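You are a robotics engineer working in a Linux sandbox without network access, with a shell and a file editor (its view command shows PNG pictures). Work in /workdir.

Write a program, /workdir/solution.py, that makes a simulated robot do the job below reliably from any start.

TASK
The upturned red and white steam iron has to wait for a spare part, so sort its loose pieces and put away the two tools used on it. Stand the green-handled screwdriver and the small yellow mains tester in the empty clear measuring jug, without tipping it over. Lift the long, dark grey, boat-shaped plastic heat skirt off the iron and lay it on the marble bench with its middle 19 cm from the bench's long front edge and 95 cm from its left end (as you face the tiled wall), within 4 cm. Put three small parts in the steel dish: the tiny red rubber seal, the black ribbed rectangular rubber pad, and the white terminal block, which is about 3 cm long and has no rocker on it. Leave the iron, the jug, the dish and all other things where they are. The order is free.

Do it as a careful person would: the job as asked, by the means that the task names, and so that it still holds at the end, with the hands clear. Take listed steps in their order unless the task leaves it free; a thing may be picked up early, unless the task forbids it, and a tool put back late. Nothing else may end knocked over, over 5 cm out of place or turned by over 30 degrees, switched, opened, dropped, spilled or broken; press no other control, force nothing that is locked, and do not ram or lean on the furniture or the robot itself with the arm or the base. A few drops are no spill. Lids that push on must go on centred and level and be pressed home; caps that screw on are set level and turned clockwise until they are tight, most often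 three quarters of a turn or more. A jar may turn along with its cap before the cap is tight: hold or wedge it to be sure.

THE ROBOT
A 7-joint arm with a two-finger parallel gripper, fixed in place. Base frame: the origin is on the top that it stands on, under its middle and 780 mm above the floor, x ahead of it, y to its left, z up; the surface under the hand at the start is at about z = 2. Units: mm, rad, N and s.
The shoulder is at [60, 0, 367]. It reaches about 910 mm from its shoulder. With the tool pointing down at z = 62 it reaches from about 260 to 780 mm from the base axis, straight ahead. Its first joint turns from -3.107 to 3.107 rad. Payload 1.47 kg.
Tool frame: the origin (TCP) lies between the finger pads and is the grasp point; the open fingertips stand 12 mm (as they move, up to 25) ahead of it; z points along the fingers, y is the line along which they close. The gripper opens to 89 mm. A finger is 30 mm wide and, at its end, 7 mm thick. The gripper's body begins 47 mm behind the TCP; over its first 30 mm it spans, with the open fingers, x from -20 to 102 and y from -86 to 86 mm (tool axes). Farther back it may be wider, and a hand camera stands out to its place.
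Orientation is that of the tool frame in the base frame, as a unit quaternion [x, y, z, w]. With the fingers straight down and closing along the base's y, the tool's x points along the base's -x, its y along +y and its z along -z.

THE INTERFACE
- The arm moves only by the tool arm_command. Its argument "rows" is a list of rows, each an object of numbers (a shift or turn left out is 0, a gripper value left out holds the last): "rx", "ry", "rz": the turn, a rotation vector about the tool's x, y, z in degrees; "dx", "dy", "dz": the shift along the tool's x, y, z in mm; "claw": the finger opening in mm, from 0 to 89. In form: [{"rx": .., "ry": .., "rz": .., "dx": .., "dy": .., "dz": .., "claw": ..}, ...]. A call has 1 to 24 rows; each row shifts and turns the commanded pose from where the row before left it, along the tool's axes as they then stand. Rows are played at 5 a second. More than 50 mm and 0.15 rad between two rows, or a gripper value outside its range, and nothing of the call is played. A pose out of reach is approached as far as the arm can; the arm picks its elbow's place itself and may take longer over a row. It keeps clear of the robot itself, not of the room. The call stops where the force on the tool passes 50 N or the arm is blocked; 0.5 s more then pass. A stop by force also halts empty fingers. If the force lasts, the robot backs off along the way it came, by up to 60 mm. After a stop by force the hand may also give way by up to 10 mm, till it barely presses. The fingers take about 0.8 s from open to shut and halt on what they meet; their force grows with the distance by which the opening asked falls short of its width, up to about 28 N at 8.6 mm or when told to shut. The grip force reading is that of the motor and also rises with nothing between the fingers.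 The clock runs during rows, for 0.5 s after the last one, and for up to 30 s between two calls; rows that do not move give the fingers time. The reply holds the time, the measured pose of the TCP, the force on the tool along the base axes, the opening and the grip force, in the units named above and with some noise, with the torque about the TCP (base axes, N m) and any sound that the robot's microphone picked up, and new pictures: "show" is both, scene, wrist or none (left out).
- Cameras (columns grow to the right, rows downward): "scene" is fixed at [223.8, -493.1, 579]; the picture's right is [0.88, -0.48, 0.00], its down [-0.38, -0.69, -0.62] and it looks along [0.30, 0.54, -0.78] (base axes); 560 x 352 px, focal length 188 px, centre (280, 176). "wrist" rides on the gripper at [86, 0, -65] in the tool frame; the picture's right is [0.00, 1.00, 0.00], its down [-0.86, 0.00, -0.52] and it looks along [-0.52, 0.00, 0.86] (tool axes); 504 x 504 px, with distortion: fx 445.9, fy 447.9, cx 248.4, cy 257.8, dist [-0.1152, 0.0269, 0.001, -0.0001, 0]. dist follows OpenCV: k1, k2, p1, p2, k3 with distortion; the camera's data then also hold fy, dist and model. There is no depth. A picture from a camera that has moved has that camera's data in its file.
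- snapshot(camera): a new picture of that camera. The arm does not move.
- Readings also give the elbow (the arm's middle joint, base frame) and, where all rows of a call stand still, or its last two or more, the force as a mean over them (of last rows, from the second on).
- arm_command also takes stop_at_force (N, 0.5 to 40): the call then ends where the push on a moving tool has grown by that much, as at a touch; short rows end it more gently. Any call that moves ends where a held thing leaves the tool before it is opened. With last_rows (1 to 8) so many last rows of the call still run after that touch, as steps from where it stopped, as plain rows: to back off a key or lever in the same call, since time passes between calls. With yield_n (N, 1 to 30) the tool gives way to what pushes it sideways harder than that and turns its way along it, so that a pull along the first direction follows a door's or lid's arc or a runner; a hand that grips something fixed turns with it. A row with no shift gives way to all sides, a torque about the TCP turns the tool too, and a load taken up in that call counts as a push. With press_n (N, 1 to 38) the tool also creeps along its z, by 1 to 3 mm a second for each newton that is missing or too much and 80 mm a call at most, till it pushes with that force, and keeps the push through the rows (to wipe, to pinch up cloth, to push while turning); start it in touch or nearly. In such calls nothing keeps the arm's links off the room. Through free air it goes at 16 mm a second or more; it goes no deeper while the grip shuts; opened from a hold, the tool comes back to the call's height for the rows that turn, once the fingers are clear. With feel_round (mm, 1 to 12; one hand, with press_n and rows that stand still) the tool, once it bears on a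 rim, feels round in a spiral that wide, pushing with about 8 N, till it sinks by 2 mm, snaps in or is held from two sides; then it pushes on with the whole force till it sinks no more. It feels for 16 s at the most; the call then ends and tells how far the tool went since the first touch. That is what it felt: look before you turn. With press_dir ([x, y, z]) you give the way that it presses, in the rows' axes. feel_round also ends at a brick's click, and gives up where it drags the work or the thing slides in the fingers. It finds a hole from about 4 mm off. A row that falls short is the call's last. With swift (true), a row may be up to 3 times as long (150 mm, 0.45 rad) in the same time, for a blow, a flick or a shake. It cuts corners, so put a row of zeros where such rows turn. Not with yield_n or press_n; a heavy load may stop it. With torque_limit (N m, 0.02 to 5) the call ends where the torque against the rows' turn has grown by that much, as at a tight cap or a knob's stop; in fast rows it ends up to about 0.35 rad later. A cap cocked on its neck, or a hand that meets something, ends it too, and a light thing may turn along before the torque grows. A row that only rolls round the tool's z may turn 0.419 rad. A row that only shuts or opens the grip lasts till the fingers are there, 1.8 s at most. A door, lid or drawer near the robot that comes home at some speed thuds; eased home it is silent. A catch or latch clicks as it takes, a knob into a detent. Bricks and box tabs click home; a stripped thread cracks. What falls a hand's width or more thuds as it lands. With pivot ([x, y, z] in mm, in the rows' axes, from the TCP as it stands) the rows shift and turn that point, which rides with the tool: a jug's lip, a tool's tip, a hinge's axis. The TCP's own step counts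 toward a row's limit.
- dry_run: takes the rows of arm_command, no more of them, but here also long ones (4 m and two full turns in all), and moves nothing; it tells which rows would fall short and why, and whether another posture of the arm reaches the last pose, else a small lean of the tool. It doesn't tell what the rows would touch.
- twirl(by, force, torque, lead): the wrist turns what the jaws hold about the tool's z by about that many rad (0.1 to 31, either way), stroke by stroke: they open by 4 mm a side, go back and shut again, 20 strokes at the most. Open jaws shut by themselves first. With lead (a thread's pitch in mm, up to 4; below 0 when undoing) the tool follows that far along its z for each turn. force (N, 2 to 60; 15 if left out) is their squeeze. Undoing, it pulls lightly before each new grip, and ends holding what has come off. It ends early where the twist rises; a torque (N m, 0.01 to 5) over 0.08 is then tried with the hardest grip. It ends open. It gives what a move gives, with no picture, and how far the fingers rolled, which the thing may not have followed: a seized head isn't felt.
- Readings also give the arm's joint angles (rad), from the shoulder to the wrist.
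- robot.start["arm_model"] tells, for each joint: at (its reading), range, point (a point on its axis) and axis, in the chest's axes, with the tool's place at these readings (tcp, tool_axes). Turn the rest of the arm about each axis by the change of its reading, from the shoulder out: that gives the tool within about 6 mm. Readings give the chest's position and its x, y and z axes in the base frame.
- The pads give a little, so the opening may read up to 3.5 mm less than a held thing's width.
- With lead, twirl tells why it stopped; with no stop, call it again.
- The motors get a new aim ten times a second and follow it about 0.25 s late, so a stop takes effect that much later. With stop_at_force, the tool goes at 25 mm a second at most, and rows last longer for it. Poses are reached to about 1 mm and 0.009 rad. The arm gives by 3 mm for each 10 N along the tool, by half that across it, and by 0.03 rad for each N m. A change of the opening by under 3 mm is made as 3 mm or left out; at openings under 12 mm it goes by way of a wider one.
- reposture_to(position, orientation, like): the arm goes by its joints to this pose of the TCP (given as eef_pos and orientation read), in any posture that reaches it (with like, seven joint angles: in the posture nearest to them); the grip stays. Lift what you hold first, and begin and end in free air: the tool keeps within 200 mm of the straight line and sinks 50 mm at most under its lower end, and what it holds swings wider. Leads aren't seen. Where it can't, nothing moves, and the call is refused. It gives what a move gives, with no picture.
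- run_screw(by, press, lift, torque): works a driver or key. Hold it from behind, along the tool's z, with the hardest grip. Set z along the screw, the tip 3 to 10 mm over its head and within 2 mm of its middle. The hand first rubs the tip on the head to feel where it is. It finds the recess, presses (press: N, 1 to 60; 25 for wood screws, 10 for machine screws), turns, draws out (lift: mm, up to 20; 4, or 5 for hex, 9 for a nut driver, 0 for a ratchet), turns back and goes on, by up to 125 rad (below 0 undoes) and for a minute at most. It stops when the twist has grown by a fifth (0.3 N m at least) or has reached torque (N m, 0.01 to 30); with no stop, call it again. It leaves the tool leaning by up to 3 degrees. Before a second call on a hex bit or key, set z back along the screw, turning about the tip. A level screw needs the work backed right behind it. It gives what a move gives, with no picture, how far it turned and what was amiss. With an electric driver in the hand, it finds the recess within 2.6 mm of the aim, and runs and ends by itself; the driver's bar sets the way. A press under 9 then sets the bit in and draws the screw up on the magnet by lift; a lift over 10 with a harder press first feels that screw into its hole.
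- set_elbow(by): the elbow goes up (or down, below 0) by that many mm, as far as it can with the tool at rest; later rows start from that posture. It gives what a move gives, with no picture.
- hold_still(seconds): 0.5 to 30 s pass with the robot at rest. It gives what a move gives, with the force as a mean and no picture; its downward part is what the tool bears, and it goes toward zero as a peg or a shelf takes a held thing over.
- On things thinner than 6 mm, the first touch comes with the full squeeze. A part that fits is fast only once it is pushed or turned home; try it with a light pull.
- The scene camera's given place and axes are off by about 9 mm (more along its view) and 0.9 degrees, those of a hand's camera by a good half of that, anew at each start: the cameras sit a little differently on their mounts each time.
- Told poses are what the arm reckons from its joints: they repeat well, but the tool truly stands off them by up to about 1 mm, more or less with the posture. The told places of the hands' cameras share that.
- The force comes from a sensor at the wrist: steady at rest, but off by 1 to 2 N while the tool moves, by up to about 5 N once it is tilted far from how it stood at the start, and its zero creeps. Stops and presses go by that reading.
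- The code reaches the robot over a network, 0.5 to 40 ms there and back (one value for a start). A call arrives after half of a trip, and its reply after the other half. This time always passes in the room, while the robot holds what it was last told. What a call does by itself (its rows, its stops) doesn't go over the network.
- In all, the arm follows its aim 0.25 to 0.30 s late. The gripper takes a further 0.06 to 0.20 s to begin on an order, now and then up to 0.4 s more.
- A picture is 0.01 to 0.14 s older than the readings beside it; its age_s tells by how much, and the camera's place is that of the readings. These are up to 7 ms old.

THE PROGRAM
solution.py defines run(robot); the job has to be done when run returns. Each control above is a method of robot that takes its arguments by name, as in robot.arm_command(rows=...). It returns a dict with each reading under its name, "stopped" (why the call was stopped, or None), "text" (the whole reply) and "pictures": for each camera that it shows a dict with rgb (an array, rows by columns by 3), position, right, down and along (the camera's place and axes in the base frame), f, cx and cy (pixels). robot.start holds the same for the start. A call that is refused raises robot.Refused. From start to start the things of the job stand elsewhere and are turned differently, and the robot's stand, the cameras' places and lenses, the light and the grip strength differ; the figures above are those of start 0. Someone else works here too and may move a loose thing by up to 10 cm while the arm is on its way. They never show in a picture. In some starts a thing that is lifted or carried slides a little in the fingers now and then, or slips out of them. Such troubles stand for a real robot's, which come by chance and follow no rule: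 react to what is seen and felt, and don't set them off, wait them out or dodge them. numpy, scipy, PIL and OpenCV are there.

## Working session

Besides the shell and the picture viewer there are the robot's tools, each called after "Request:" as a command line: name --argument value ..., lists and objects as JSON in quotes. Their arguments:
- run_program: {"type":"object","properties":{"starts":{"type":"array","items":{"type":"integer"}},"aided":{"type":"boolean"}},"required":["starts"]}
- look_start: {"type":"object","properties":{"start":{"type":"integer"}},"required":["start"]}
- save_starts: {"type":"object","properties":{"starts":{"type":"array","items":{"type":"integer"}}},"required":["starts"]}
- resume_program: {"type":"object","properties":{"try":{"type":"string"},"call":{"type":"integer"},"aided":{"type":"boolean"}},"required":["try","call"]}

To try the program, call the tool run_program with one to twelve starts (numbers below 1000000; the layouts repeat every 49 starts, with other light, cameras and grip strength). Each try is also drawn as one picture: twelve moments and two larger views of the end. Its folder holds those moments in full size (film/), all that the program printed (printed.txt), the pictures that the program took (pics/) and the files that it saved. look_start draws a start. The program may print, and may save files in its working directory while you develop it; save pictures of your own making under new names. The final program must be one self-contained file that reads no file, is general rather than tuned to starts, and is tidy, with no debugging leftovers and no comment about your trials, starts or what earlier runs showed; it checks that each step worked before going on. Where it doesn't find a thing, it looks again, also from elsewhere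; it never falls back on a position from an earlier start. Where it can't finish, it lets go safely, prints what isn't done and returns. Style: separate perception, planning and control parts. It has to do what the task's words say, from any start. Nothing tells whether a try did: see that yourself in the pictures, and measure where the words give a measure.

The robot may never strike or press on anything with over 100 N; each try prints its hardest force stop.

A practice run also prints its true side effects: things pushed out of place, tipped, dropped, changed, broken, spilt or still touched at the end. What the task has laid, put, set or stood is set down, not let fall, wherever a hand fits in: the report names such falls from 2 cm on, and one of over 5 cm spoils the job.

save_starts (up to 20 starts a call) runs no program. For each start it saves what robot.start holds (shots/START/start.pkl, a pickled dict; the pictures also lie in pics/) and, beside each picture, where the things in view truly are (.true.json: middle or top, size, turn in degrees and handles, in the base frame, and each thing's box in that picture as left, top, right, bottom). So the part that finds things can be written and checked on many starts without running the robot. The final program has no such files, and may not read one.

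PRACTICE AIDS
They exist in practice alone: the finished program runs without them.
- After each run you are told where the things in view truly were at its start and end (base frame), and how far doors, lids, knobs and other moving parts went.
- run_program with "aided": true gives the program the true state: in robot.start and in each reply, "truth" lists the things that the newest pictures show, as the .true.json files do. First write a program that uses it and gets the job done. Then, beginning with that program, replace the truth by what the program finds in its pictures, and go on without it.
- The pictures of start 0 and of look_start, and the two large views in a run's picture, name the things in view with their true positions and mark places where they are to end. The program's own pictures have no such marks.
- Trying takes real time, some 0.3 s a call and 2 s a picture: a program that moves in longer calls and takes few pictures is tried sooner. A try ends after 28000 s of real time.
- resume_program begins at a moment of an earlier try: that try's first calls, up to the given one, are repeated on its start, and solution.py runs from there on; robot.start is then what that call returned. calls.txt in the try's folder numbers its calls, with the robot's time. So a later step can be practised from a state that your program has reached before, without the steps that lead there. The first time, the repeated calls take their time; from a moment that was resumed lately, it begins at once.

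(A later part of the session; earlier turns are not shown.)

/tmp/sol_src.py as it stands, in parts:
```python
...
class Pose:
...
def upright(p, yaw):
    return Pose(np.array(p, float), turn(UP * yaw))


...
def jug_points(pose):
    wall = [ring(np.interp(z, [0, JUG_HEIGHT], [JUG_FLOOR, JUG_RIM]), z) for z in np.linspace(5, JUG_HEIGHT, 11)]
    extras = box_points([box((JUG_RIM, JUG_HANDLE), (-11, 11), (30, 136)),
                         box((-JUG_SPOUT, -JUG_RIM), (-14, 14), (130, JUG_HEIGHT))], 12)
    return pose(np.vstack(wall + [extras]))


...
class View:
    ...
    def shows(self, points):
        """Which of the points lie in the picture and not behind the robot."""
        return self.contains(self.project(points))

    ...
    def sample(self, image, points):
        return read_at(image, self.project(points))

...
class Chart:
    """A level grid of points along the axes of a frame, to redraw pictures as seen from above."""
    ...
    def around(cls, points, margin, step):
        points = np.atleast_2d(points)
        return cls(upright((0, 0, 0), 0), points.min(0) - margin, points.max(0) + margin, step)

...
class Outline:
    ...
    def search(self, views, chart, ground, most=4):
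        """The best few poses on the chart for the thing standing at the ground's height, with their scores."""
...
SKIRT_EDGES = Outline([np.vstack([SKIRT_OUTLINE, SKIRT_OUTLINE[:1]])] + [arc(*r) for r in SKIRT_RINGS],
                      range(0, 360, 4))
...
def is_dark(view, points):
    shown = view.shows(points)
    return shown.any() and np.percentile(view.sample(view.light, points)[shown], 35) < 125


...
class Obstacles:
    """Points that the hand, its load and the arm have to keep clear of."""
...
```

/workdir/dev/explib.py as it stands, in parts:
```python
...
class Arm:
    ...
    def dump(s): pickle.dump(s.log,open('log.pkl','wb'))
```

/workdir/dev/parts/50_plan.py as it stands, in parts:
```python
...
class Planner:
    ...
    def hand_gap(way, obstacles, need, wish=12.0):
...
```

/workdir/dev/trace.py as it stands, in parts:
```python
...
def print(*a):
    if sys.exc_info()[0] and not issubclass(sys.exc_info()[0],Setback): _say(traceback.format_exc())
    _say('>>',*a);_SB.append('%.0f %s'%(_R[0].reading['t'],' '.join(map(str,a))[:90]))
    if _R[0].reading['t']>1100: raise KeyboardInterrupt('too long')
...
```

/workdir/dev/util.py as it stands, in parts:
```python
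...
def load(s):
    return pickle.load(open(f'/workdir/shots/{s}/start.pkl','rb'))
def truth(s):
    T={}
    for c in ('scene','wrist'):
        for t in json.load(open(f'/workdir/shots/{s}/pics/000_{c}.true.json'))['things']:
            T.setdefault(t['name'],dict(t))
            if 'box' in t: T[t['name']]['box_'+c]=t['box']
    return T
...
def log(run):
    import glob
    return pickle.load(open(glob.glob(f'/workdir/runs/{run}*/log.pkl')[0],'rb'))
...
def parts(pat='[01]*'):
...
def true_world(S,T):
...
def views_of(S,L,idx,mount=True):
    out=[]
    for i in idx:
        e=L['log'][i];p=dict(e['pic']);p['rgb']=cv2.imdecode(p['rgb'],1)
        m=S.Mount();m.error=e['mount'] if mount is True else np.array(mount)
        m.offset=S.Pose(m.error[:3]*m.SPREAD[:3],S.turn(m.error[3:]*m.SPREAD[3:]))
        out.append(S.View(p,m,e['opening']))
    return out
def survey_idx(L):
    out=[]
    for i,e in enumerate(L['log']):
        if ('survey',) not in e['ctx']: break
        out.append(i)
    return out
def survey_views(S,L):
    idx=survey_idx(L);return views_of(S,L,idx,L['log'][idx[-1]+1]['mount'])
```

View /workdir/view/log.png

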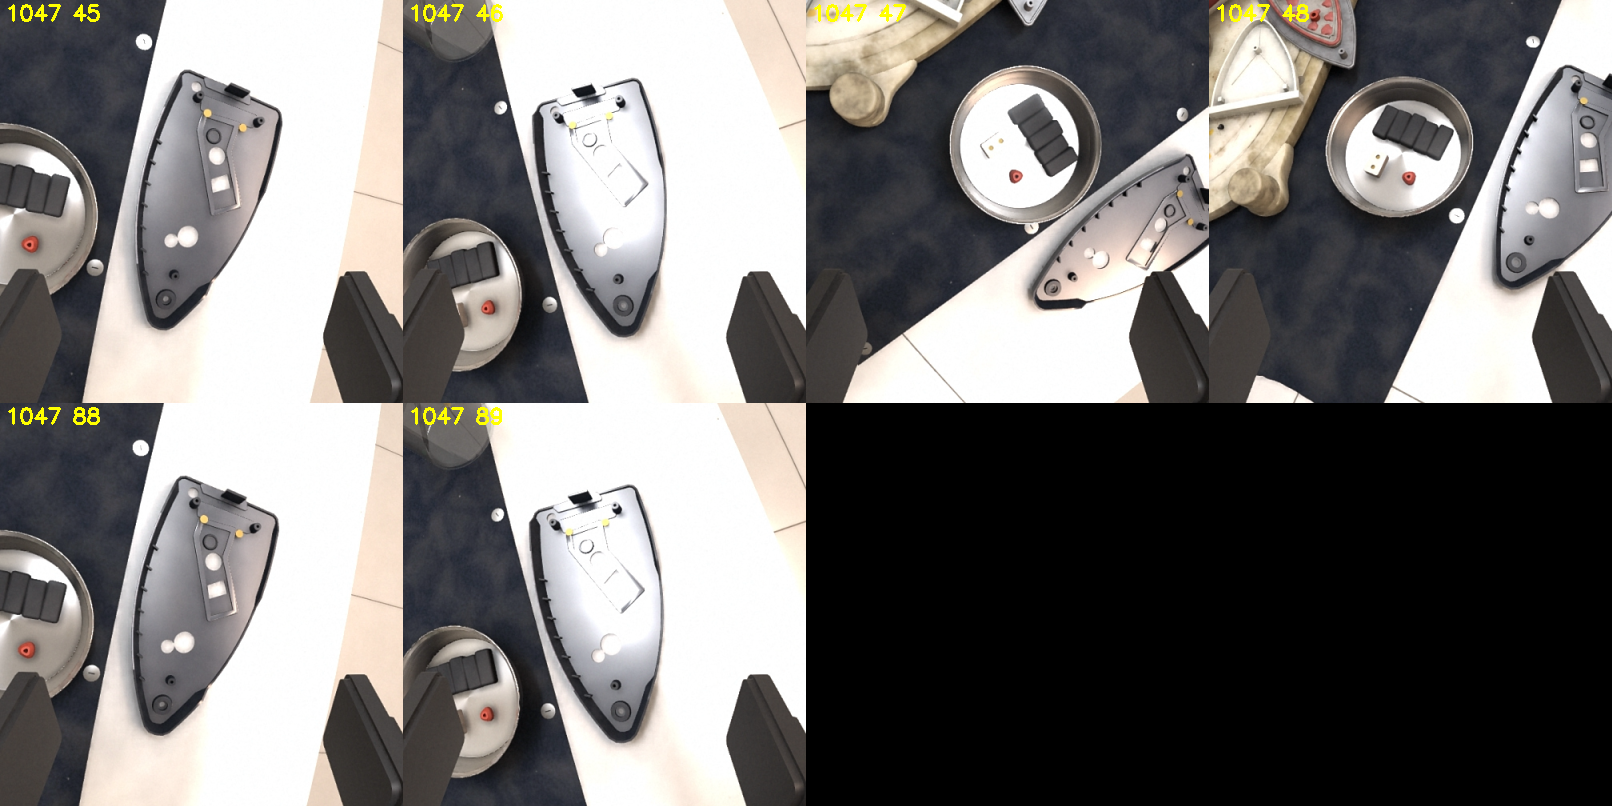

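```bash
cd /workdir/dev; export OMP_NUM_THREADS=1; cat > t_dark.py <<'E'
from util import *
import glob
S=parts('[0-3]*')
rows=[]
for d in sorted(glob.glob('/workdir/runs/0[345]*/log.pkl')):
    if int(d.split('/')[3][:3])<41: continue
    L=pickle.load(open(d,'rb'))
    for i,e in enumerate(L['log']):
        t=e['truth'].get('iron heat skirt')
        if not t or e.get('held') or t.get('tilt',0)>8: continue
        if not any(c[0] in('inspect','survey') for c in e['ctx']): continue
        v=views_of(S,L,[i])[0]
        pose=S.upright([*t['centre'][:2],t['foot_top_z'][0]],t['yaw']*S.DEG)
        ring=pose(S.ring(40,3))
        O=S.SKIRT_EDGES.points[:len(S.SKIRT_EDGES.points)]
        if not v.shows(ring).all(): continue
        sh=np.array(S.SKIRT_OUTLINE);c=sh.mean(0)
        rim=pose((sh-c)*[0.96,0.93,1]+c)
        ok=v.shows(rim)
        a=np.percentile(v.sample(v.light,ring),35)
        b=np.percentile(v.sample(v.light,rim)[ok],35) if ok.any() else -1
        rows.append((a,b,t['foot_top_z'][0]>50,d.split('/')[3],i))
rows.sort(reverse=True)
print(len(rows))
for r in rows[:25]: print('%.0f %.0f'%r[:2],r[2:])
A=np.array([r[:2] for r in rows]);print(np.percentile(A,[50,90,99,100],axis=0), (A[:,0]>125).sum())
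E
python3 t_dark.py; grep -n "SKIRT_OUTLINE\|SKIRT_RINGS\|SKIRT_FLOOR" -A3 parts/05_models.py | head -50
```

```text
312
251 60 (False, '054_start1047', 71)
240 46 (False, '054_start1047', 46)
240 55 (False, '054_start1047', 83)
236 104 (False, '054_start1047', 62)
234 46 (False, '054_start1047', 89)
231 93 (False, '054_start1047', 49)
226 108 (False, '042_start1020', 129)
218 51 (True, '054_start1047', 42)
216 169 (False, '042_start1020', 150)
215 46 (True, '047_start1023', 41)
215 42 (False, '047_start1024', 45)
211 99 (False, '042_start1020', 215)
210 35 (False, '042_start1021', 41)
209 42 (False, '047_start1034', 60)
205 35 (False, '054_start1049', 45)
205 38 (False, '042_start1015', 41)
201 40 (False, '047_start1026', 45)
200 141 (False, '042_start1020', 278)
200 48 (False, '054_start1047', 57)
198 120 (False, '042_start1020', 192)
198 32 (False, '047_start1023', 48)
197 38 (False, '047_start1028', 48)
195 35 (False, '041_start1001', 43)
194 91 (False, '042_start1020', 256)
194 41 (True, '054_start1047', 7)
[[113.72490692  36.04966927]
 [190.27633972  58.06276321]
 [235.72011505 118.3885997 ]
 [251.32327271 169.02090454]] 131
155:SKIRT_OUTLINE = np.array([
156-    (-121, 0, 5), (-121, 52, 5), (-111, 58, 12), (-95, 61, 12), (-75, 62.5, 12), (-47, 63.5, 12),
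157-    (-27, 63, 12), (0, 61, 5), (25, 55.5, 5), (46, 50, 5), (73, 40, 5), (84, 36, 14), (105, 24.5, 15),
158-    (122, 13.5, 17), (127.5, 0, 17), (122, -13, 17), (95, -29.5, 15), (74, -40, 14), (45, -51.5, 14),
--
161:SKIRT_RINGS = ((35.3, 2.0, 2, 10.7), (44.0, -12.8, 2, 6.7), (-52.5, 4.5, 2, 8.8), (-70.3, -5.3, 4, 7.5),
162-               (101.5, 0.3, 6, 10.2), (-88.7, 19.8, 7, 4.0), (-88.7, -20.3, 7, 4.0))
163:SKIRT_FLOOR = 2.5
164-
165-DISH = Body("steel dish", DISH_HEIGHT, DISH_RIM, 290.0, ())
166-JUG = Body("measuring jug", JUG_HEIGHT, JUG_RIM, 310.0, ())
```

```bash
cd /workdir; grep -h "sight heat skirt" runs/0[2-5]*/trace.txt | grep -v None | python3 -c "
import sys,re,numpy as np
R=[]
for l in sys.stdin:
    m=re.search(r'm(-?[\d.]+) ERR \((\S+) (\S+)\)',l)
    if m: R.append((float(m[1]),np.hypot(float(m[2]),float(m[3])),l.strip()))
print(len(R))
R.sort(reverse=True)
for r in R[:30]: print(r[2])
"; grep -c "sight heat skirt.*None" runs/0[2-5]*/trace.txt | grep -v ":0"; sed -n 150,200p dev/parts/05_models.py
```

```text
276
365 sight heat skirt #55 x2: (589 -53 -18) 63° m0.59 ERR (6 7)
207 sight heat skirt #29 x2: (592 -49 -25) 62° m0.58 ERR (7 6)
310 sight heat skirt #46 x2: (589 -53 -9) 61° m0.57 ERR (4 5)
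346 sight heat skirt #52 x2: (590 -55 -23) 62° m0.56 ERR (7 5)
231 sight heat skirt #33 x2: (591 -53 -22) 61° m0.56 ERR (7 5)
249 sight heat skirt #36 x2: (584 -56 13) 67° m0.52 ERR (-0 2)
310 sight heat skirt #46 x2: (512 -50 22) -160° m0.51 ERR (-91 136) [5s]
163 sight heat skirt #26 x2: (618 -12 18) 58° m0.51 ERR (23 34) [5s]
328 sight heat skirt #49 x2: (591 -52 -23) 62° m0.51 ERR (8 6)
141 sight heat skirt #23 x2: (586 -56 40) 69° m0.46 ERR (-0 3) [5s]
182 sight heat skirt #26 x2: (585 -49 26) 67° m0.45 ERR (-0 6)
271 sight heat skirt #39 x2: (584 -50 14) 67° m0.43 ERR (0 8)
291 sight heat skirt #42 x2: (584 -51 15) 68° m0.40 ERR (-1 7)
217 sight heat skirt #28 x2: (433 449 42) 158° m0.26 ERR (0 3) [5s]
121 sight heat skirt #21 x2: (535 331 148) 146° m0.26 ERR (0 1)
322 sight heat skirt #41 x2: (625 180 43) 166° m0.25 ERR (4 -1) [4s]
424 sight heat skirt #58 x2: (615 180 42) 160° m0.25 ERR (2 1) [5s]
9 sight heat skirt #1 x2: (534 330 146) 147° m0.25 ERR (0 -2)
312 sight heat skirt #45 x2: (536 334 148) 147° m0.25 ERR (1 -0)
360 sight heat skirt #43 x2: (642 172 145) 102° m0.24 ERR (-2 -3)
494 sight heat skirt #72 x2: (615 180 42) 160° m0.24 ERR (2 1) [4s]
483 sight heat skirt #70 x2: (615 180 43) 160° m0.24 ERR (2 1) [5s]
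470 sight heat skirt #68 x2: (615 180 43) 160° m0.24 ERR (2 1) [6s]
363 sight heat skirt #46 x2: (615 180 43) 160° m0.24 ERR (2 1) [5s]
343 sight heat skirt #40 x2: (647 177 152) 102° m0.24 ERR (-1 2)
459 sight heat skirt #66 x2: (614 180 43) 160° m0.24 ERR (1 1) [5s]
435 sight heat skirt #60 x2: (614 180 43) 160° m0.24 ERR (1 1) [5s]
413 sight heat skirt #56 x2: (614 180 42) 160° m0.24 ERR (1 1) [5s]
400 sight heat skirt #54 x2: (614 180 43) 160° m0.24 ERR (1 1) [6s]
374 sight heat skirt #48 x2: (614 180 43) 160° m0.24 ERR (1 1) [5s]
runs/054_start1047/trace.txt:6
DISH_RIM, DISH_HEIGHT, DISH_FLOOR, DISH_FLOOR_HEIGHT = 74.5, 42.0, 62.0, 14.0
JUG_RIM, JUG_FLOOR, JUG_HEIGHT = 59.5, 47.0, 145.0
JUG_SPOUT, JUG_HANDLE = 73.0, 100.0

# The skirt: origin under the middle of its length, x toward the nose, z up out of its tray.
SKIRT_OUTLINE = np.array([
    (-121, 0, 5), (-121, 52, 5), (-111, 58, 12), (-95, 61, 12), (-75, 62.5, 12), (-47, 63.5, 12),
    (-27, 63, 12), (0, 61, 5), (25, 55.5, 5), (46, 50, 5), (73, 40, 5), (84, 36, 14), (105, 24.5, 15),
    (122, 13.5, 17), (127.5, 0, 17), (122, -13, 17), (95, -29.5, 15), (74, -40, 14), (45, -51.5, 14),
    (19, -58.5, 14), (0, -61, 14), (-23, -63.5, 14), (-49, -64, 14), (-75, -63.5, 14), (-99, -62, 14),
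    (-111, -60, 14), (-121, -53, 5)], float)
SKIRT_RINGS = ((35.3, 2.0, 2, 10.7), (44.0, -12.8, 2, 6.7), (-52.5, 4.5, 2, 8.8), (-70.3, -5.3, 4, 7.5),
               (101.5, 0.3, 6, 10.2), (-88.7, 19.8, 7, 4.0), (-88.7, -20.3, 7, 4.0))
SKIRT_FLOOR = 2.5

DISH = Body("steel dish", DISH_HEIGHT, DISH_RIM, 290.0, ())
JUG = Body("measuring jug", JUG_HEIGHT, JUG_RIM, 310.0, ())
SKIRT = Body("heat skirt", 18.0, 128.0, 350.0,
             (((-127, 20), (-64, 64), (0, 18)), ((20, 75), (-56, 56), (0, 18)), ((75, 127), (-38, 38), (0, 20))))

PARTS, TOOLS = (PAD, BLOCK, SEAL), (TESTER, SCREWDRIVER)
WORK_DEPTH = 900.0      # the hand goes no farther than this from the front edge toward the wall
SKIRT_FROM_FRONT, SKIRT_FROM_LEFT, SKIRT_TOLERANCE = 190.0, 950.0, 40.0


def vessel_for(thing):
    return DISH if thing in PARTS else JUG if thing in TOOLS else None


def is_raised(thing, pose):
    """Whether it is a tool that rests on something other than the bench."""
    return thing in TOOLS and pose([(0, 0, 0), (thing.coloured, 0, 0)])[:, 2].max() > MAT_TOP + thing.radius + 9


def ring(radius, z, spacing=6.0):
    angles = np.linspace(0, 2 * np.pi, max(6, int(2 * np.pi * radius / spacing)), endpoint=False)
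    return np.column_stack([radius * np.cos(angles), radius * np.sin(angles), np.full(len(angles), z)])


def box_points(boxes, spacing=8.0):
    """Points all over the faces of the boxes."""
    out = []
    for pose, half in boxes:
        ticks = [np.linspace(-h, h, int(2 * h / spacing) + 2) for h in half]
        grid = np.stack(np.meshgrid(*ticks), -1).reshape(-1, 3)
        out.append(pose(grid[(np.abs(grid) >= half - 1e-6).any(1)]))
    return np.vstack(out)


def placed(pose, boxes):
    return [(pose * own, half) for own, half in boxes]
```

```bash
cd /workdir/dev; export OMP_NUM_THREADS=1; cat > t_dark2.py <<'E'
from util import *
import glob,sys
S=parts('[0-3]*')
RIM=S.SKIRT_OUTLINE*[0.96,0.93,1]
def run(views,chart,t):
    out=[]
    for z in (150.,1.):
        for score,pose in S.SKIRT_EDGES.search(views,chart,z):
            a=any(S.is_dark(v,pose(S.ring(40,3))) for v in views)
            b=any(S.is_dark(v,pose(RIM)) for v in views)
            true=np.hypot(*(pose.p[:2]-t['centre'][:2]))<25 and abs(z-t['foot_top_z'][0])<30
            near=np.hypot(*(pose.p[:2]-t['centre'][:2]))<70
            out.append((score,a,b,true,near,z,pose.p))
    return out
rows=[]
ds=[d for d in sorted(glob.glob('/workdir/runs/0[45]*/log.pkl')) if d.split('/')[3][:3] in('047','054')][int(sys.argv[1])::2]
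for d in ds:
    L=pickle.load(open(d,'rb'));name=d.split('/')[3]
    G=L['log'];T={}
    for e in G: T={**e['truth'],**T}
    W=true_world(S,{**truth({700:0,323:1,650:2,450:16}[int(round(T['bench front strip']['top'][0]))]),**T})
    c=W['bench'];nrm=c.R[:,1];edge=S.Pose(nrm*(c.p@nrm),c.R)
    idx=survey_idx(L);t=[G[i]['truth']['iron heat skirt'] for i in idx if 'iron heat skirt' in G[i]['truth']][0]
    rows+=[('survey',name,0)+r for r in run(survey_views(S,L),S.Chart(edge,(-150,0),(1000,S.WORK_DEPTH),3.0),t)]
    i=0
    while i<len(G)-1:
        e,f=G[i],G[i+1]
        if ('inspect','heat skirt') in e['ctx'] and ('inspect','heat skirt') in f['ctx'] and 'iron heat skirt' in e['truth']:
            t=e['truth']['iron heat skirt']
            rows+=[('close',name,i)+r for r in run(views_of(S,L,[i,i+1]),S.Chart.around(np.array(t['centre']),278,2.5),t)]
            i+=1
        i+=1
pickle.dump(rows,open('/tmp/dark%s.pkl'%sys.argv[1],'wb'))
E
python3 t_dark2.py 0 & python3 t_dark2.py 1; wait
python3 - <<'E'
import pickle,numpy as np
R=pickle.load(open('/tmp/dark0.pkl','rb'))+pickle.load(open('/tmp/dark1.pkl','rb'))
for k in('survey','close'):
    T=[r for r in R if r[0]==k and r[6]]
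    print(k,'true',len(T),'floor dark',sum(r[4] for r in T),'rim dark',sum(r[5] for r in T),'scores',np.percentile([r[3] for r in T],[0,10,50,100]).round(2))
    F=sorted([r for r in R if r[0]==k and not r[6]],key=lambda r:-r[3])
    for r in F[:14]: print('  false',r[1],r[2],'%.2f'%r[3],r[4],r[5],'near',r[7],r[8],r[9].round())
    print('  only rim:',[(r[1][-4:],r[2],round(r[3],2),r[8]) for r in F if r[5] and not r[4]][:10])
    print('  only floor:',[(r[1][-4:],r[2],round(r[3],2),r[8]) for r in F if r[4] and not r[5]][:10])
    print('  neither:',[(r[1][-4:],r[2],round(r[3],2),r[8]) for r in F if not r[4] and not r[5]][:10])
E
```

```text
survey true 24 floor dark 24 rim dark 24 scores [0.51 0.52 0.54 0.58]
  false 047_start1024 0 0.38 True True near False 1.0 [336. 116.   1.]
  false 047_start1033 0 0.37 True True near False 1.0 [336. 116.   1.]
  false 054_start1043 0 0.37 False False near False 1.0 [525. 167.   1.]
  false 047_start1023 0 0.37 True True near False 1.0 [285. 116.   1.]
  false 047_start1031 0 0.37 True True near False 1.0 [285. 113.   1.]
  false 047_start1032 0 0.37 False True near False 1.0 [528. 167.   1.]
  false 054_start1045 0 0.37 True True near True 1.0 [312. 639.   1.]
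  false 054_start1039 0 0.37 True True near False 1.0 [288. 113.   1.]
  false 054_start1047 0 0.37 False True near False 1.0 [528. 167.   1.]
  false 054_start1040 0 0.37 True True near False 1.0 [285. 116.   1.]
  false 047_start1027 0 0.37 True True near False 1.0 [339. 116.   1.]
  false 054_start1049 0 0.36 True True near False 1.0 [333. 119.   1.]
  false 047_start1028 0 0.36 True True near False 1.0 [333. 116.   1.]
  false 047_start1024 0 0.36 True True near False 1.0 [411. -52.   1.]
  only rim: [('1032', 0, 0.37, 1.0), ('1047', 0, 0.37, 1.0), ('1033', 0, 0.36, 1.0), ('1049', 0, 0.36, 1.0), ('1029', 0, 0.36, 1.0), ('1027', 0, 0.36, 1.0), ('1042', 0, 0.36, 1.0), ('1023', 0, 0.36, 150.0), ('1034', 0, 0.36, 1.0), ('1044', 0, 0.36, 1.0)]
  only floor: []
  neither: [('1043', 0, 0.37, 1.0), ('1041', 0, 0.36, 1.0), ('1044', 0, 0.34, 1.0), ('1028', 0, 0.34, 1.0), ('1034', 0, 0.34, 1.0), ('1041', 0, 0.33, 1.0), ('1040', 0, 0.32, 1.0), ('1029', 0, 0.32, 1.0), ('1043', 0, 0.32, 1.0), ('1044', 0, 0.31, 150.0)]
close true 58 floor dark 50 rim dark 58 scores [0.46 0.53 0.61 0.81]
  false 054_start1038 48 0.39 False False near False 1.0 [485. 100.   1.]
  false 054_start1046 45 0.38 False True near False 1.0 [485. 102.   1.]
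  false 054_start1048 52 0.38 False True near False 1.0 [485. 102.   1.]
  false 054_start1045 46 0.37 True True near False 1.0 [428.  33.   1.]
  false 054_start1047 47 0.37 True True near False 1.0 [510. -44.   1.]
  false 047_start1025 43 0.37 False True near False 1.0 [485. 100.   1.]
  false 054_start1047 60 0.37 True True near False 1.0 [510. -44.   1.]
  false 047_start1030 43 0.36 False False near False 1.0 [488. 102.   1.]
  false 054_start1047 75 0.36 True True near False 1.0 [510. -44.   1.]
  false 047_start1026 41 0.36 False False near False 1.0 [476. 162.   1.]
  false 054_start1043 42 0.36 False False near False 1.0 [524. 162.   1.]
  false 054_start1049 41 0.36 False False near False 1.0 [526. 164.   1.]
  false 054_start1043 45 0.35 True True near False 1.0 [ 678. -203.    1.]
  false 047_start1027 44 0.35 True False near False 1.0 [ 684. -199.    1.]
  only rim: [('1046', 45, 0.38, 1.0), ('1048', 52, 0.38, 1.0), ('1025', 43, 0.37, 1.0), ('1028', 41, 0.34, 1.0), ('1031', 41, 0.34, 1.0), ('1039', 41, 0.33, 1.0), ('1042', 58, 0.33, 1.0), ('1029', 41, 0.33, 1.0), ('1029', 41, 0.32, 1.0), ('1030', 43, 0.32, 1.0)]
  only floor: [('1027', 44, 0.35, 1.0), ('1046', 48, 0.23, 150.0)]
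  neither: [('1038', 48, 0.39, 1.0), ('1030', 43, 0.36, 1.0), ('1026', 41, 0.36, 1.0), ('1043', 42, 0.36, 1.0), ('1049', 41, 0.36, 1.0), ('1047', 42, 0.35, 1.0), ('1027', 41, 0.35, 1.0), ('1023', 41, 0.34, 1.0), ('1040', 45, 0.34, 1.0), ('1032', 42, 0.34, 1.0)]
```

```bash
cd /workdir/dev; python3 - <<'E'
from util import *
for run,name in (('054_start1040','measuring jug'),('054_start1040','black ribbed rubber pad'),('054_start1044','steel parts dish'),('054_start1041','red steam seal'),('054_start1045','red steam seal'),('054_start1048','red steam seal'),('054_start1038','green screwdriver')):
    L=log(run)['log'];last=None;print(run,name)
    for i,e in enumerate(L):
        t=e['truth'].get(name)
        if t and (last is None or np.abs(np.array(t['centre'])-last).max()>1.5):
            print('   ',i,'%.0f'%e['t'],t['centre'],t['yaw'],'prev seen',None if last is None else pt);last=np.array(t['centre'])
        if t: pt='%.0f'%e['t']
E
cd ..; awk '$1>=78 && $1<=210' runs/054_start1040/trace.txt | cut -c1-150
```

```text
054_start1040 measuring jug
    0 5 [843.0, -75.0, 75.0] 0.0 prev seen None
    14 67 [848.0, -57.0, 75.0] -6.0 prev seen 63
054_start1040 black ribbed rubber pad
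    0 5 [831.0, -229.0, 6.0] -138.0 prev seen None
    13 63 [882.0, -206.0, 6.0] -139.0 prev seen 51
    15 82 [839.0, -196.0, 6.0] -139.0 prev seen 67
    17 100 [499.0, -35.0, 69.0] -65.0 prev seen 88
    18 112 [500.0, -36.0, 22.0] -65.0 prev seen 100
054_start1044 steel parts dish
    0 6 [580.0, -47.0, 23.0] 92.0 prev seen None
    13 59 [506.0, -32.0, 23.0] 94.0 prev seen 44
054_start1041 red steam seal
    0 6 [705.0, 83.0, 6.0] -111.0 prev seen None
    25 167 [610.0, 64.0, 6.0] -117.0 prev seen 154
    32 199 [535.0, -37.0, 69.0] -168.0 prev seen 189
    33 211 [536.0, -36.0, 20.0] -166.0 prev seen 199
054_start1045 red steam seal
    0 5 [479.0, 291.0, 6.0] -52.0 prev seen None
    21 129 [440.0, 329.0, 6.0] -39.0 prev seen 114
    23 154 [274.0, 177.0, 68.0] 127.0 prev seen 136
    24 165 [274.0, 177.0, 20.0] 127.0 prev seen 154
054_start1048 red steam seal
    0 6 [623.0, -152.0, 6.0] -127.0 prev seen None
    27 188 [611.0, -161.0, 9.0] -51.0 prev seen 174
    29 206 [365.0, -69.0, 70.0] -1.0 prev seen 196
    30 222 [366.0, -70.0, 23.0] 0.0 prev seen 206
054_start1038 green screwdriver
    0 5 [363.0, 90.0, 17.0] 45.0 prev seen None
    38 283 [337.0, 94.0, 17.0] 45.0 prev seen 270
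    42 322 [545.0, -390.0, 342.0] 57.0 prev seen 313
    43 326 [594.0, -306.0, 281.0] -60.0 prev seen 322
    44 347 [582.0, -317.0, 105.0] -57.0 prev seen 326
   78   slid True 
   82 sight black #15 x1: (839 -194 0) 42° m0.32 ERR (-0 2) 
   82   grasps 3 (0, 4.0, 0.3) 
   88   follow #16: (838 -194 0) 42° m0.34 ERR (-1 2) 
   92   down p(823 -200 29) z(50 20 -85) x(73 43 53) c6.8 q(-31 63 17 70 18 26 -70) short -0.8 
   96   holds w 36.9 [4s]
  100   follow #17: (484 -47 2) 0° m-0.11 ERR (-1 3) 
  105   down p(505 -53 47) z(-9 53 -84) x(-27 80 53) c1.1 q(-47 35 29 120 16 47 -140) short -1.1 
  112 sight steel dish #18 x1: (484 -48 2) 0° m-0.10 ERR (-1 2) 
  112   in dish #18 black: (14 13 14) m0.31 
  114 sight white #19 x1: (625 27 2) -57° m0.21 ERR (-0 2) 
  114   grasps 3 (0, 4.0, 0.3) 
  121   follow #20: (625 25 2) -58° m0.81 ERR (0 0) 
  126   down p(625 25 27) z(0 0 -100) x(-54 84 0) c2.1 q(4 36 -1 105 1 39 -121) short -0.2 
  128   holds w 16.8 
  132   follow #21: (486 -48 2) 0° m-0.10 ERR (1 2) 
  136   down p(469 -73 42) z(0 0 -100) x(87 50 0) c1.7 q(-10 19 -0 140 0 21 -40) short 1.7 
  145 sight steel dish #22 x1: (484 -47 2) 0° m-0.04 ERR (-1 3) 
  145   in dish #22 white: (-16 -24 14) m0.38 
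  147 sight red #23 x1: (693 99 2) -110° m0.44 ERR (-1 2) 
  147   grasps 3 (0, 4.0, 0.3) 
  153   follow #24: (693 98 2) 120° m0.50 ERR (-1 1) 
  158   down p(693 96 30) z(2 27 -96) x(8 96 28) c2.3 q(4 47 -2 86 24 47 -99) short -0.0 
  161   holds w 13.6 
  169   down p(447 -44 45) z(-7 26 -96) x(-25 93 27) c1.6 q(-8 18 -3 138 28 34 -141) short -1.2 
  176 sight steel dish #26 x1: (483 -47 2) 0° m-0.04 ERR (-1 3) 
  176   in dish #26 red: (-39 6 14) m0.49 
  182   space yellow (675 -70 6) tilt 97 m0.44 ends (14 2) raised False true ([675.0, -71.0, 9.0], 90)
  182 sight yellow #28 x2: (674 -70 9) -91° m0.46 ERR (-1 1) 
  182   grasps 1 (0, 4.0, 0.3) 
  195   follow #29: (674 -70 9) -91° m0.39 ERR (-1 1) 
  200   down p(675 -16 30) z(-1 -64 -77) x(-1 -77 64) c3.8 q(14 57 3 75 -44 69 131) short 0.1 
  201   slide #30 yellow 0 true 0
  202   holds w 12.8 
  206 sight measuring jug #31 x1: (847 -52 2) 1° m0.30 ERR (-1 5) 
```

```bash
cd /workdir/dev; sed -n 1,75p parts/05_models.py; grep -n "class Obstacles" -A62 parts/40_kinematics.py; grep -n "^ *\(4[4-9]\|5[0-9]\|6[0-9]\)\b" ../runs/054_start1040/calls.txt | cut -c1-230
```

```text
# ======================================================================================
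# The hand and the things of the job, as shapes in their own frames
# ======================================================================================

HAND_CAMERA = Pose(np.array([86.0, 0.0, -65.0]), frame_from([-0.516, 0, 0.8566], [0, 1.0, 0]))
FINGER_WIDTH = 30.0
PAD_MIDDLE = np.array([0.0, 0.0, 17.0])     # round which a pinched thing may swing
WIDE_OPEN = 89.0
MAT_TOP = 2.0


def fingertip_reach(opening):
    """How far the fingertips stand ahead of the TCP; they swing forward as they close."""
    return float(np.interp(opening, [0, 15, 30, 45, 60, 75, 89], [25, 25, 24.3, 22.8, 20.4, 16.8, 12]))


def box(x, y, z):
    """A box from its spans along the three axes: (pose of its middle, half sizes)."""
    spans = np.array([x, y, z], float)
    return Pose(spans.mean(1), np.eye(3)), np.abs(spans[:, 1] - spans[:, 0]) / 2


def finger_boxes(opening):
    tip, half = fingertip_reach(opening), opening / 2
    return [box((-15, 15), (side * half, side * (half + thick)), (tip - back, tip - front))
            for side in (-1, 1) for thick, front, back in ((7, 0, 10), (13, 10, 46))]


def closing_boxes(opening, width):
    """The room that the fingertips pass through as they close on something of that width."""
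    tip = fingertip_reach(opening)
    return [box((-15, 15), (side * width / 2, side * opening / 2), (tip - 20, tip)) for side in (-1, 1)]


def fingertip_points(opening):
    return np.array([(x, side * (opening / 2 + y), fingertip_reach(opening))
                     for x in np.linspace(-14, 14, 5) for side in (-1, 1) for y in (1, 6)])


def palm_boxes(opening):
    knuckle = 56 + opening / 3
    slant = turn([0, -31 * DEG, 0])
    return [box((-10, 10), (-opening / 2 - 28, opening / 2 + 28), (-36, fingertip_reach(opening) - 48)),
            box((-9, 9), (-knuckle, knuckle), (-60 - opening / 3, -34 - opening / 6)),
            box((-26, 26), (-49, 49), (-85, -47)),
            box((-38, 38), (-52, 52), (-185, -85)),
            box((-58, -30), (-18, 18), (-122, -82)),
            (Pose(np.array([89.0, 0, -83]), slant), np.array([15.0, 22, 15])),
            box((30, 80), (-12, 12), (-120, -82))]


@dataclass(frozen=True)
class Part:
    """A small part: a block of this length, width and height, with its origin under its middle."""
    name: str
    colour: str
    size: tuple
    toppled: tuple = ()     # its sizes when it lies on another side
    chamfer: float = 1.0
    profile: tuple = ()     # (radius, height) of a round part
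    look_from = 270.0

    @property
    def middle(self):
        return self.size[2] / 2 * UP

    def boxes(self, size=None):
        length, width, height = size or self.size
        return [box((-length / 2, length / 2), (-width / 2, width / 2), (0, height))]

    def corners(self, size=None):
        length, width, height = size or self.size
        if self.profile:
            lying = np.vstack([ring(radius, z, 2.5) for radius, z in self.profile])
            return lying if length == width else lying[:, [0, 2, 1]] + (0, -width / 2, height / 2)
119:class Obstacles:
120-    """Points that the hand, its load and the arm have to keep clear of."""
121-
122-    STAND = np.vstack([BASE_PLATE[BASE_PLATE[:, 2] > 30], COLUMN])
123-
124-    def __init__(self, clouds):
125-        self.points = np.vstack([np.empty((0, 3))] + list(clouds))
126-        self.tree = spatial.cKDTree(self.points)
127-
128-    def near(self, centre, radius):
129-        return self.points[self.tree.query_ball_point(centre, radius)]
130-
131-    def gap(self, boxes, within=60.0):
132-        """The boxes' clearance, told up to the given distance."""
133-        return min([within] + [gap_to_points([b], self.near(b[0].p, np.linalg.norm(b[1]) + within)) for b in boxes])
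134-
135-    def hand_gap(self, pose, opening, load=(), within=30.0):
136-        """Clearance of the hand and its load; for the palm also that from the bench and the stand."""
137-        palm = placed(pose, palm_boxes(opening))
138-        front = placed(pose, finger_boxes(opening) + list(load))
139-        gap = min(self.gap(palm + front, within), lowest(palm) - 8)
140-        if np.hypot(pose.p[0], pose.p[1]) < 520:
141-            gap = min(gap, gap_to_points(palm + front, self.STAND) - 14)
142-        return gap
143-
144-    def arm_gap(self, kinematics, q):
145-        """Clearance of the wrist and forearm from the things and the stand, and of the elbow from the mast."""
146-        p, R, joints, _ = (a[0] for a in kinematics.forward(q))
147-        elbow, wrist, flange, back = joints[3], joints[4], joints[6], p - 255 * R[:, 2]
148-        points = self.near(wrist, 300)
149-        forearm = wrist + 0.6 * (elbow - wrist)
150-        links = ((flange, back, 42), (back, wrist, 48), (wrist, forearm, 55))
151-        gaps = [gap_to_segment(a, b, points) - r for a, b, r in links]
152-        gaps += [gap_to_segment(a, b, self.STAND) - r - 25 for a, b, r in links[:2]]
153-        gaps += [min(a[2], b[2]) - r - 10 for a, b, r in links]
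154-        gaps += [flat_distance(joint, MAST) - 145 for joint in (joints[2], elbow, wrist)]
155-        return min(gaps)
156-
157-
44:44 58.8 s arm_command
45:45 60.3 s arm_command
46:46 62.0 s reposture_to
47:47 63.2 s arm_command
48:48 63.2 s snapshot
49:49 66.0 s reposture_to
50:50 67.3 s arm_command
51:51 67.3 s snapshot
52:52 68.6 s arm_command
53:53 69.4 s arm_command
54:54 71.5 s arm_command
55:55 72.9 s arm_command
56:56 77.2 s arm_command
57:57 78.5 s arm_command
58:58 80.2 s reposture_to
59:59 81.7 s arm_command
60:60 81.7 s snapshot
61:61 85.2 s reposture_to
62:62 86.4 s reposture_to
63:63 87.6 s arm_command
64:64 87.6 s snapshot
65:65 88.7 s arm_command
66:66 91.1 s arm_command
67:67 92.4 s arm_command
68:68 94.3 s arm_command
69:69 95.7 s arm_command
```

```bash
cd /workdir/dev; export OMP_NUM_THREADS=1; cat > t_hover.py <<'E'
from util import *
import glob
S=parts('[0-5]*')
rows=[]
for d in sorted(glob.glob('/workdir/runs/0[45]*/log.pkl')):
    name=d.split('/')[3]
    if name[:3] not in('042','047','054'): continue
    L=pickle.load(open(d,'rb'))['log'];T={}
    for i,e in enumerate(L):
        if ('pick_up',) in [c[:1] for c in e['ctx']] and not any(c[0]=='inspect' for c in e['ctx']) and not e.get('held') and 'measuring jug' in T:
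            t=T['measuring jug'];j=S.upright([*t['centre'][:2],2],t['yaw']*S.DEG);j=S.Pose(j([-14,0,0]),j.R)
            O=S.Obstacles([S.jug_points(j)]);h=S.Pose(*e['hand'])
            rows.append((O.hand_gap(h,89),O.hand_gap(h,e['opening']),O.hand_gap(h,0),e['opening'],name,i,e['ctx'][0]))
        T.update(e['truth'])
rows.sort(key=lambda r:r[0]);print(len(rows))
for r in rows[:14]: print('open89 %.0f  at look %.0f  shut %.0f  (%.0f)'%r[:4],r[4:])
E
python3 t_hover.py
```

```text
255
open89 -8  at look -4  shut 10  (40) ('054_start1040', 14, ('pick_up', 'black rubber pad'))
open89 11  at look 16  shut 26  (36) ('054_start1047', 21, ('pick_up', 'red rubber seal'))
open89 12  at look 16  shut 21  (58) ('042_start1018', 14, ('pick_up', 'black rubber pad'))
open89 12  at look 23  shut 30  (48) ('047_start1034', 16, ('pick_up', 'white terminal block'))
open89 13  at look 25  shut 30  (39) ('054_start1043', 16, ('pick_up', 'white terminal block'))
open89 14  at look 29  shut 30  (35) ('042_start1015', 20, ('pick_up', 'red rubber seal'))
open89 14  at look 17  shut 27  (58) ('054_start1046', 14, ('pick_up', 'black rubber pad'))
open89 17  at look 29  shut 30  (35) ('054_start1049', 20, ('pick_up', 'red rubber seal'))
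open89 18  at look 28  shut 30  (58) ('054_start1048', 14, ('pick_up', 'black rubber pad'))
open89 18  at look 21  shut 27  (65) ('054_start1038', 14, ('pick_up', 'black rubber pad'))
open89 19  at look 19  shut 19  (50) ('054_start1038', 37, ('pick_up', 'green screwdriver'))
open89 20  at look 20  shut 20  (51) ('047_start1025', 35, ('pick_up', 'green screwdriver'))
open89 21  at look 21  shut 21  (51) ('042_start1012', 38, ('pick_up', 'green screwdriver'))
open89 21  at look 21  shut 21  (50) ('054_start1046', 37, ('pick_up', 'green screwdriver'))
```

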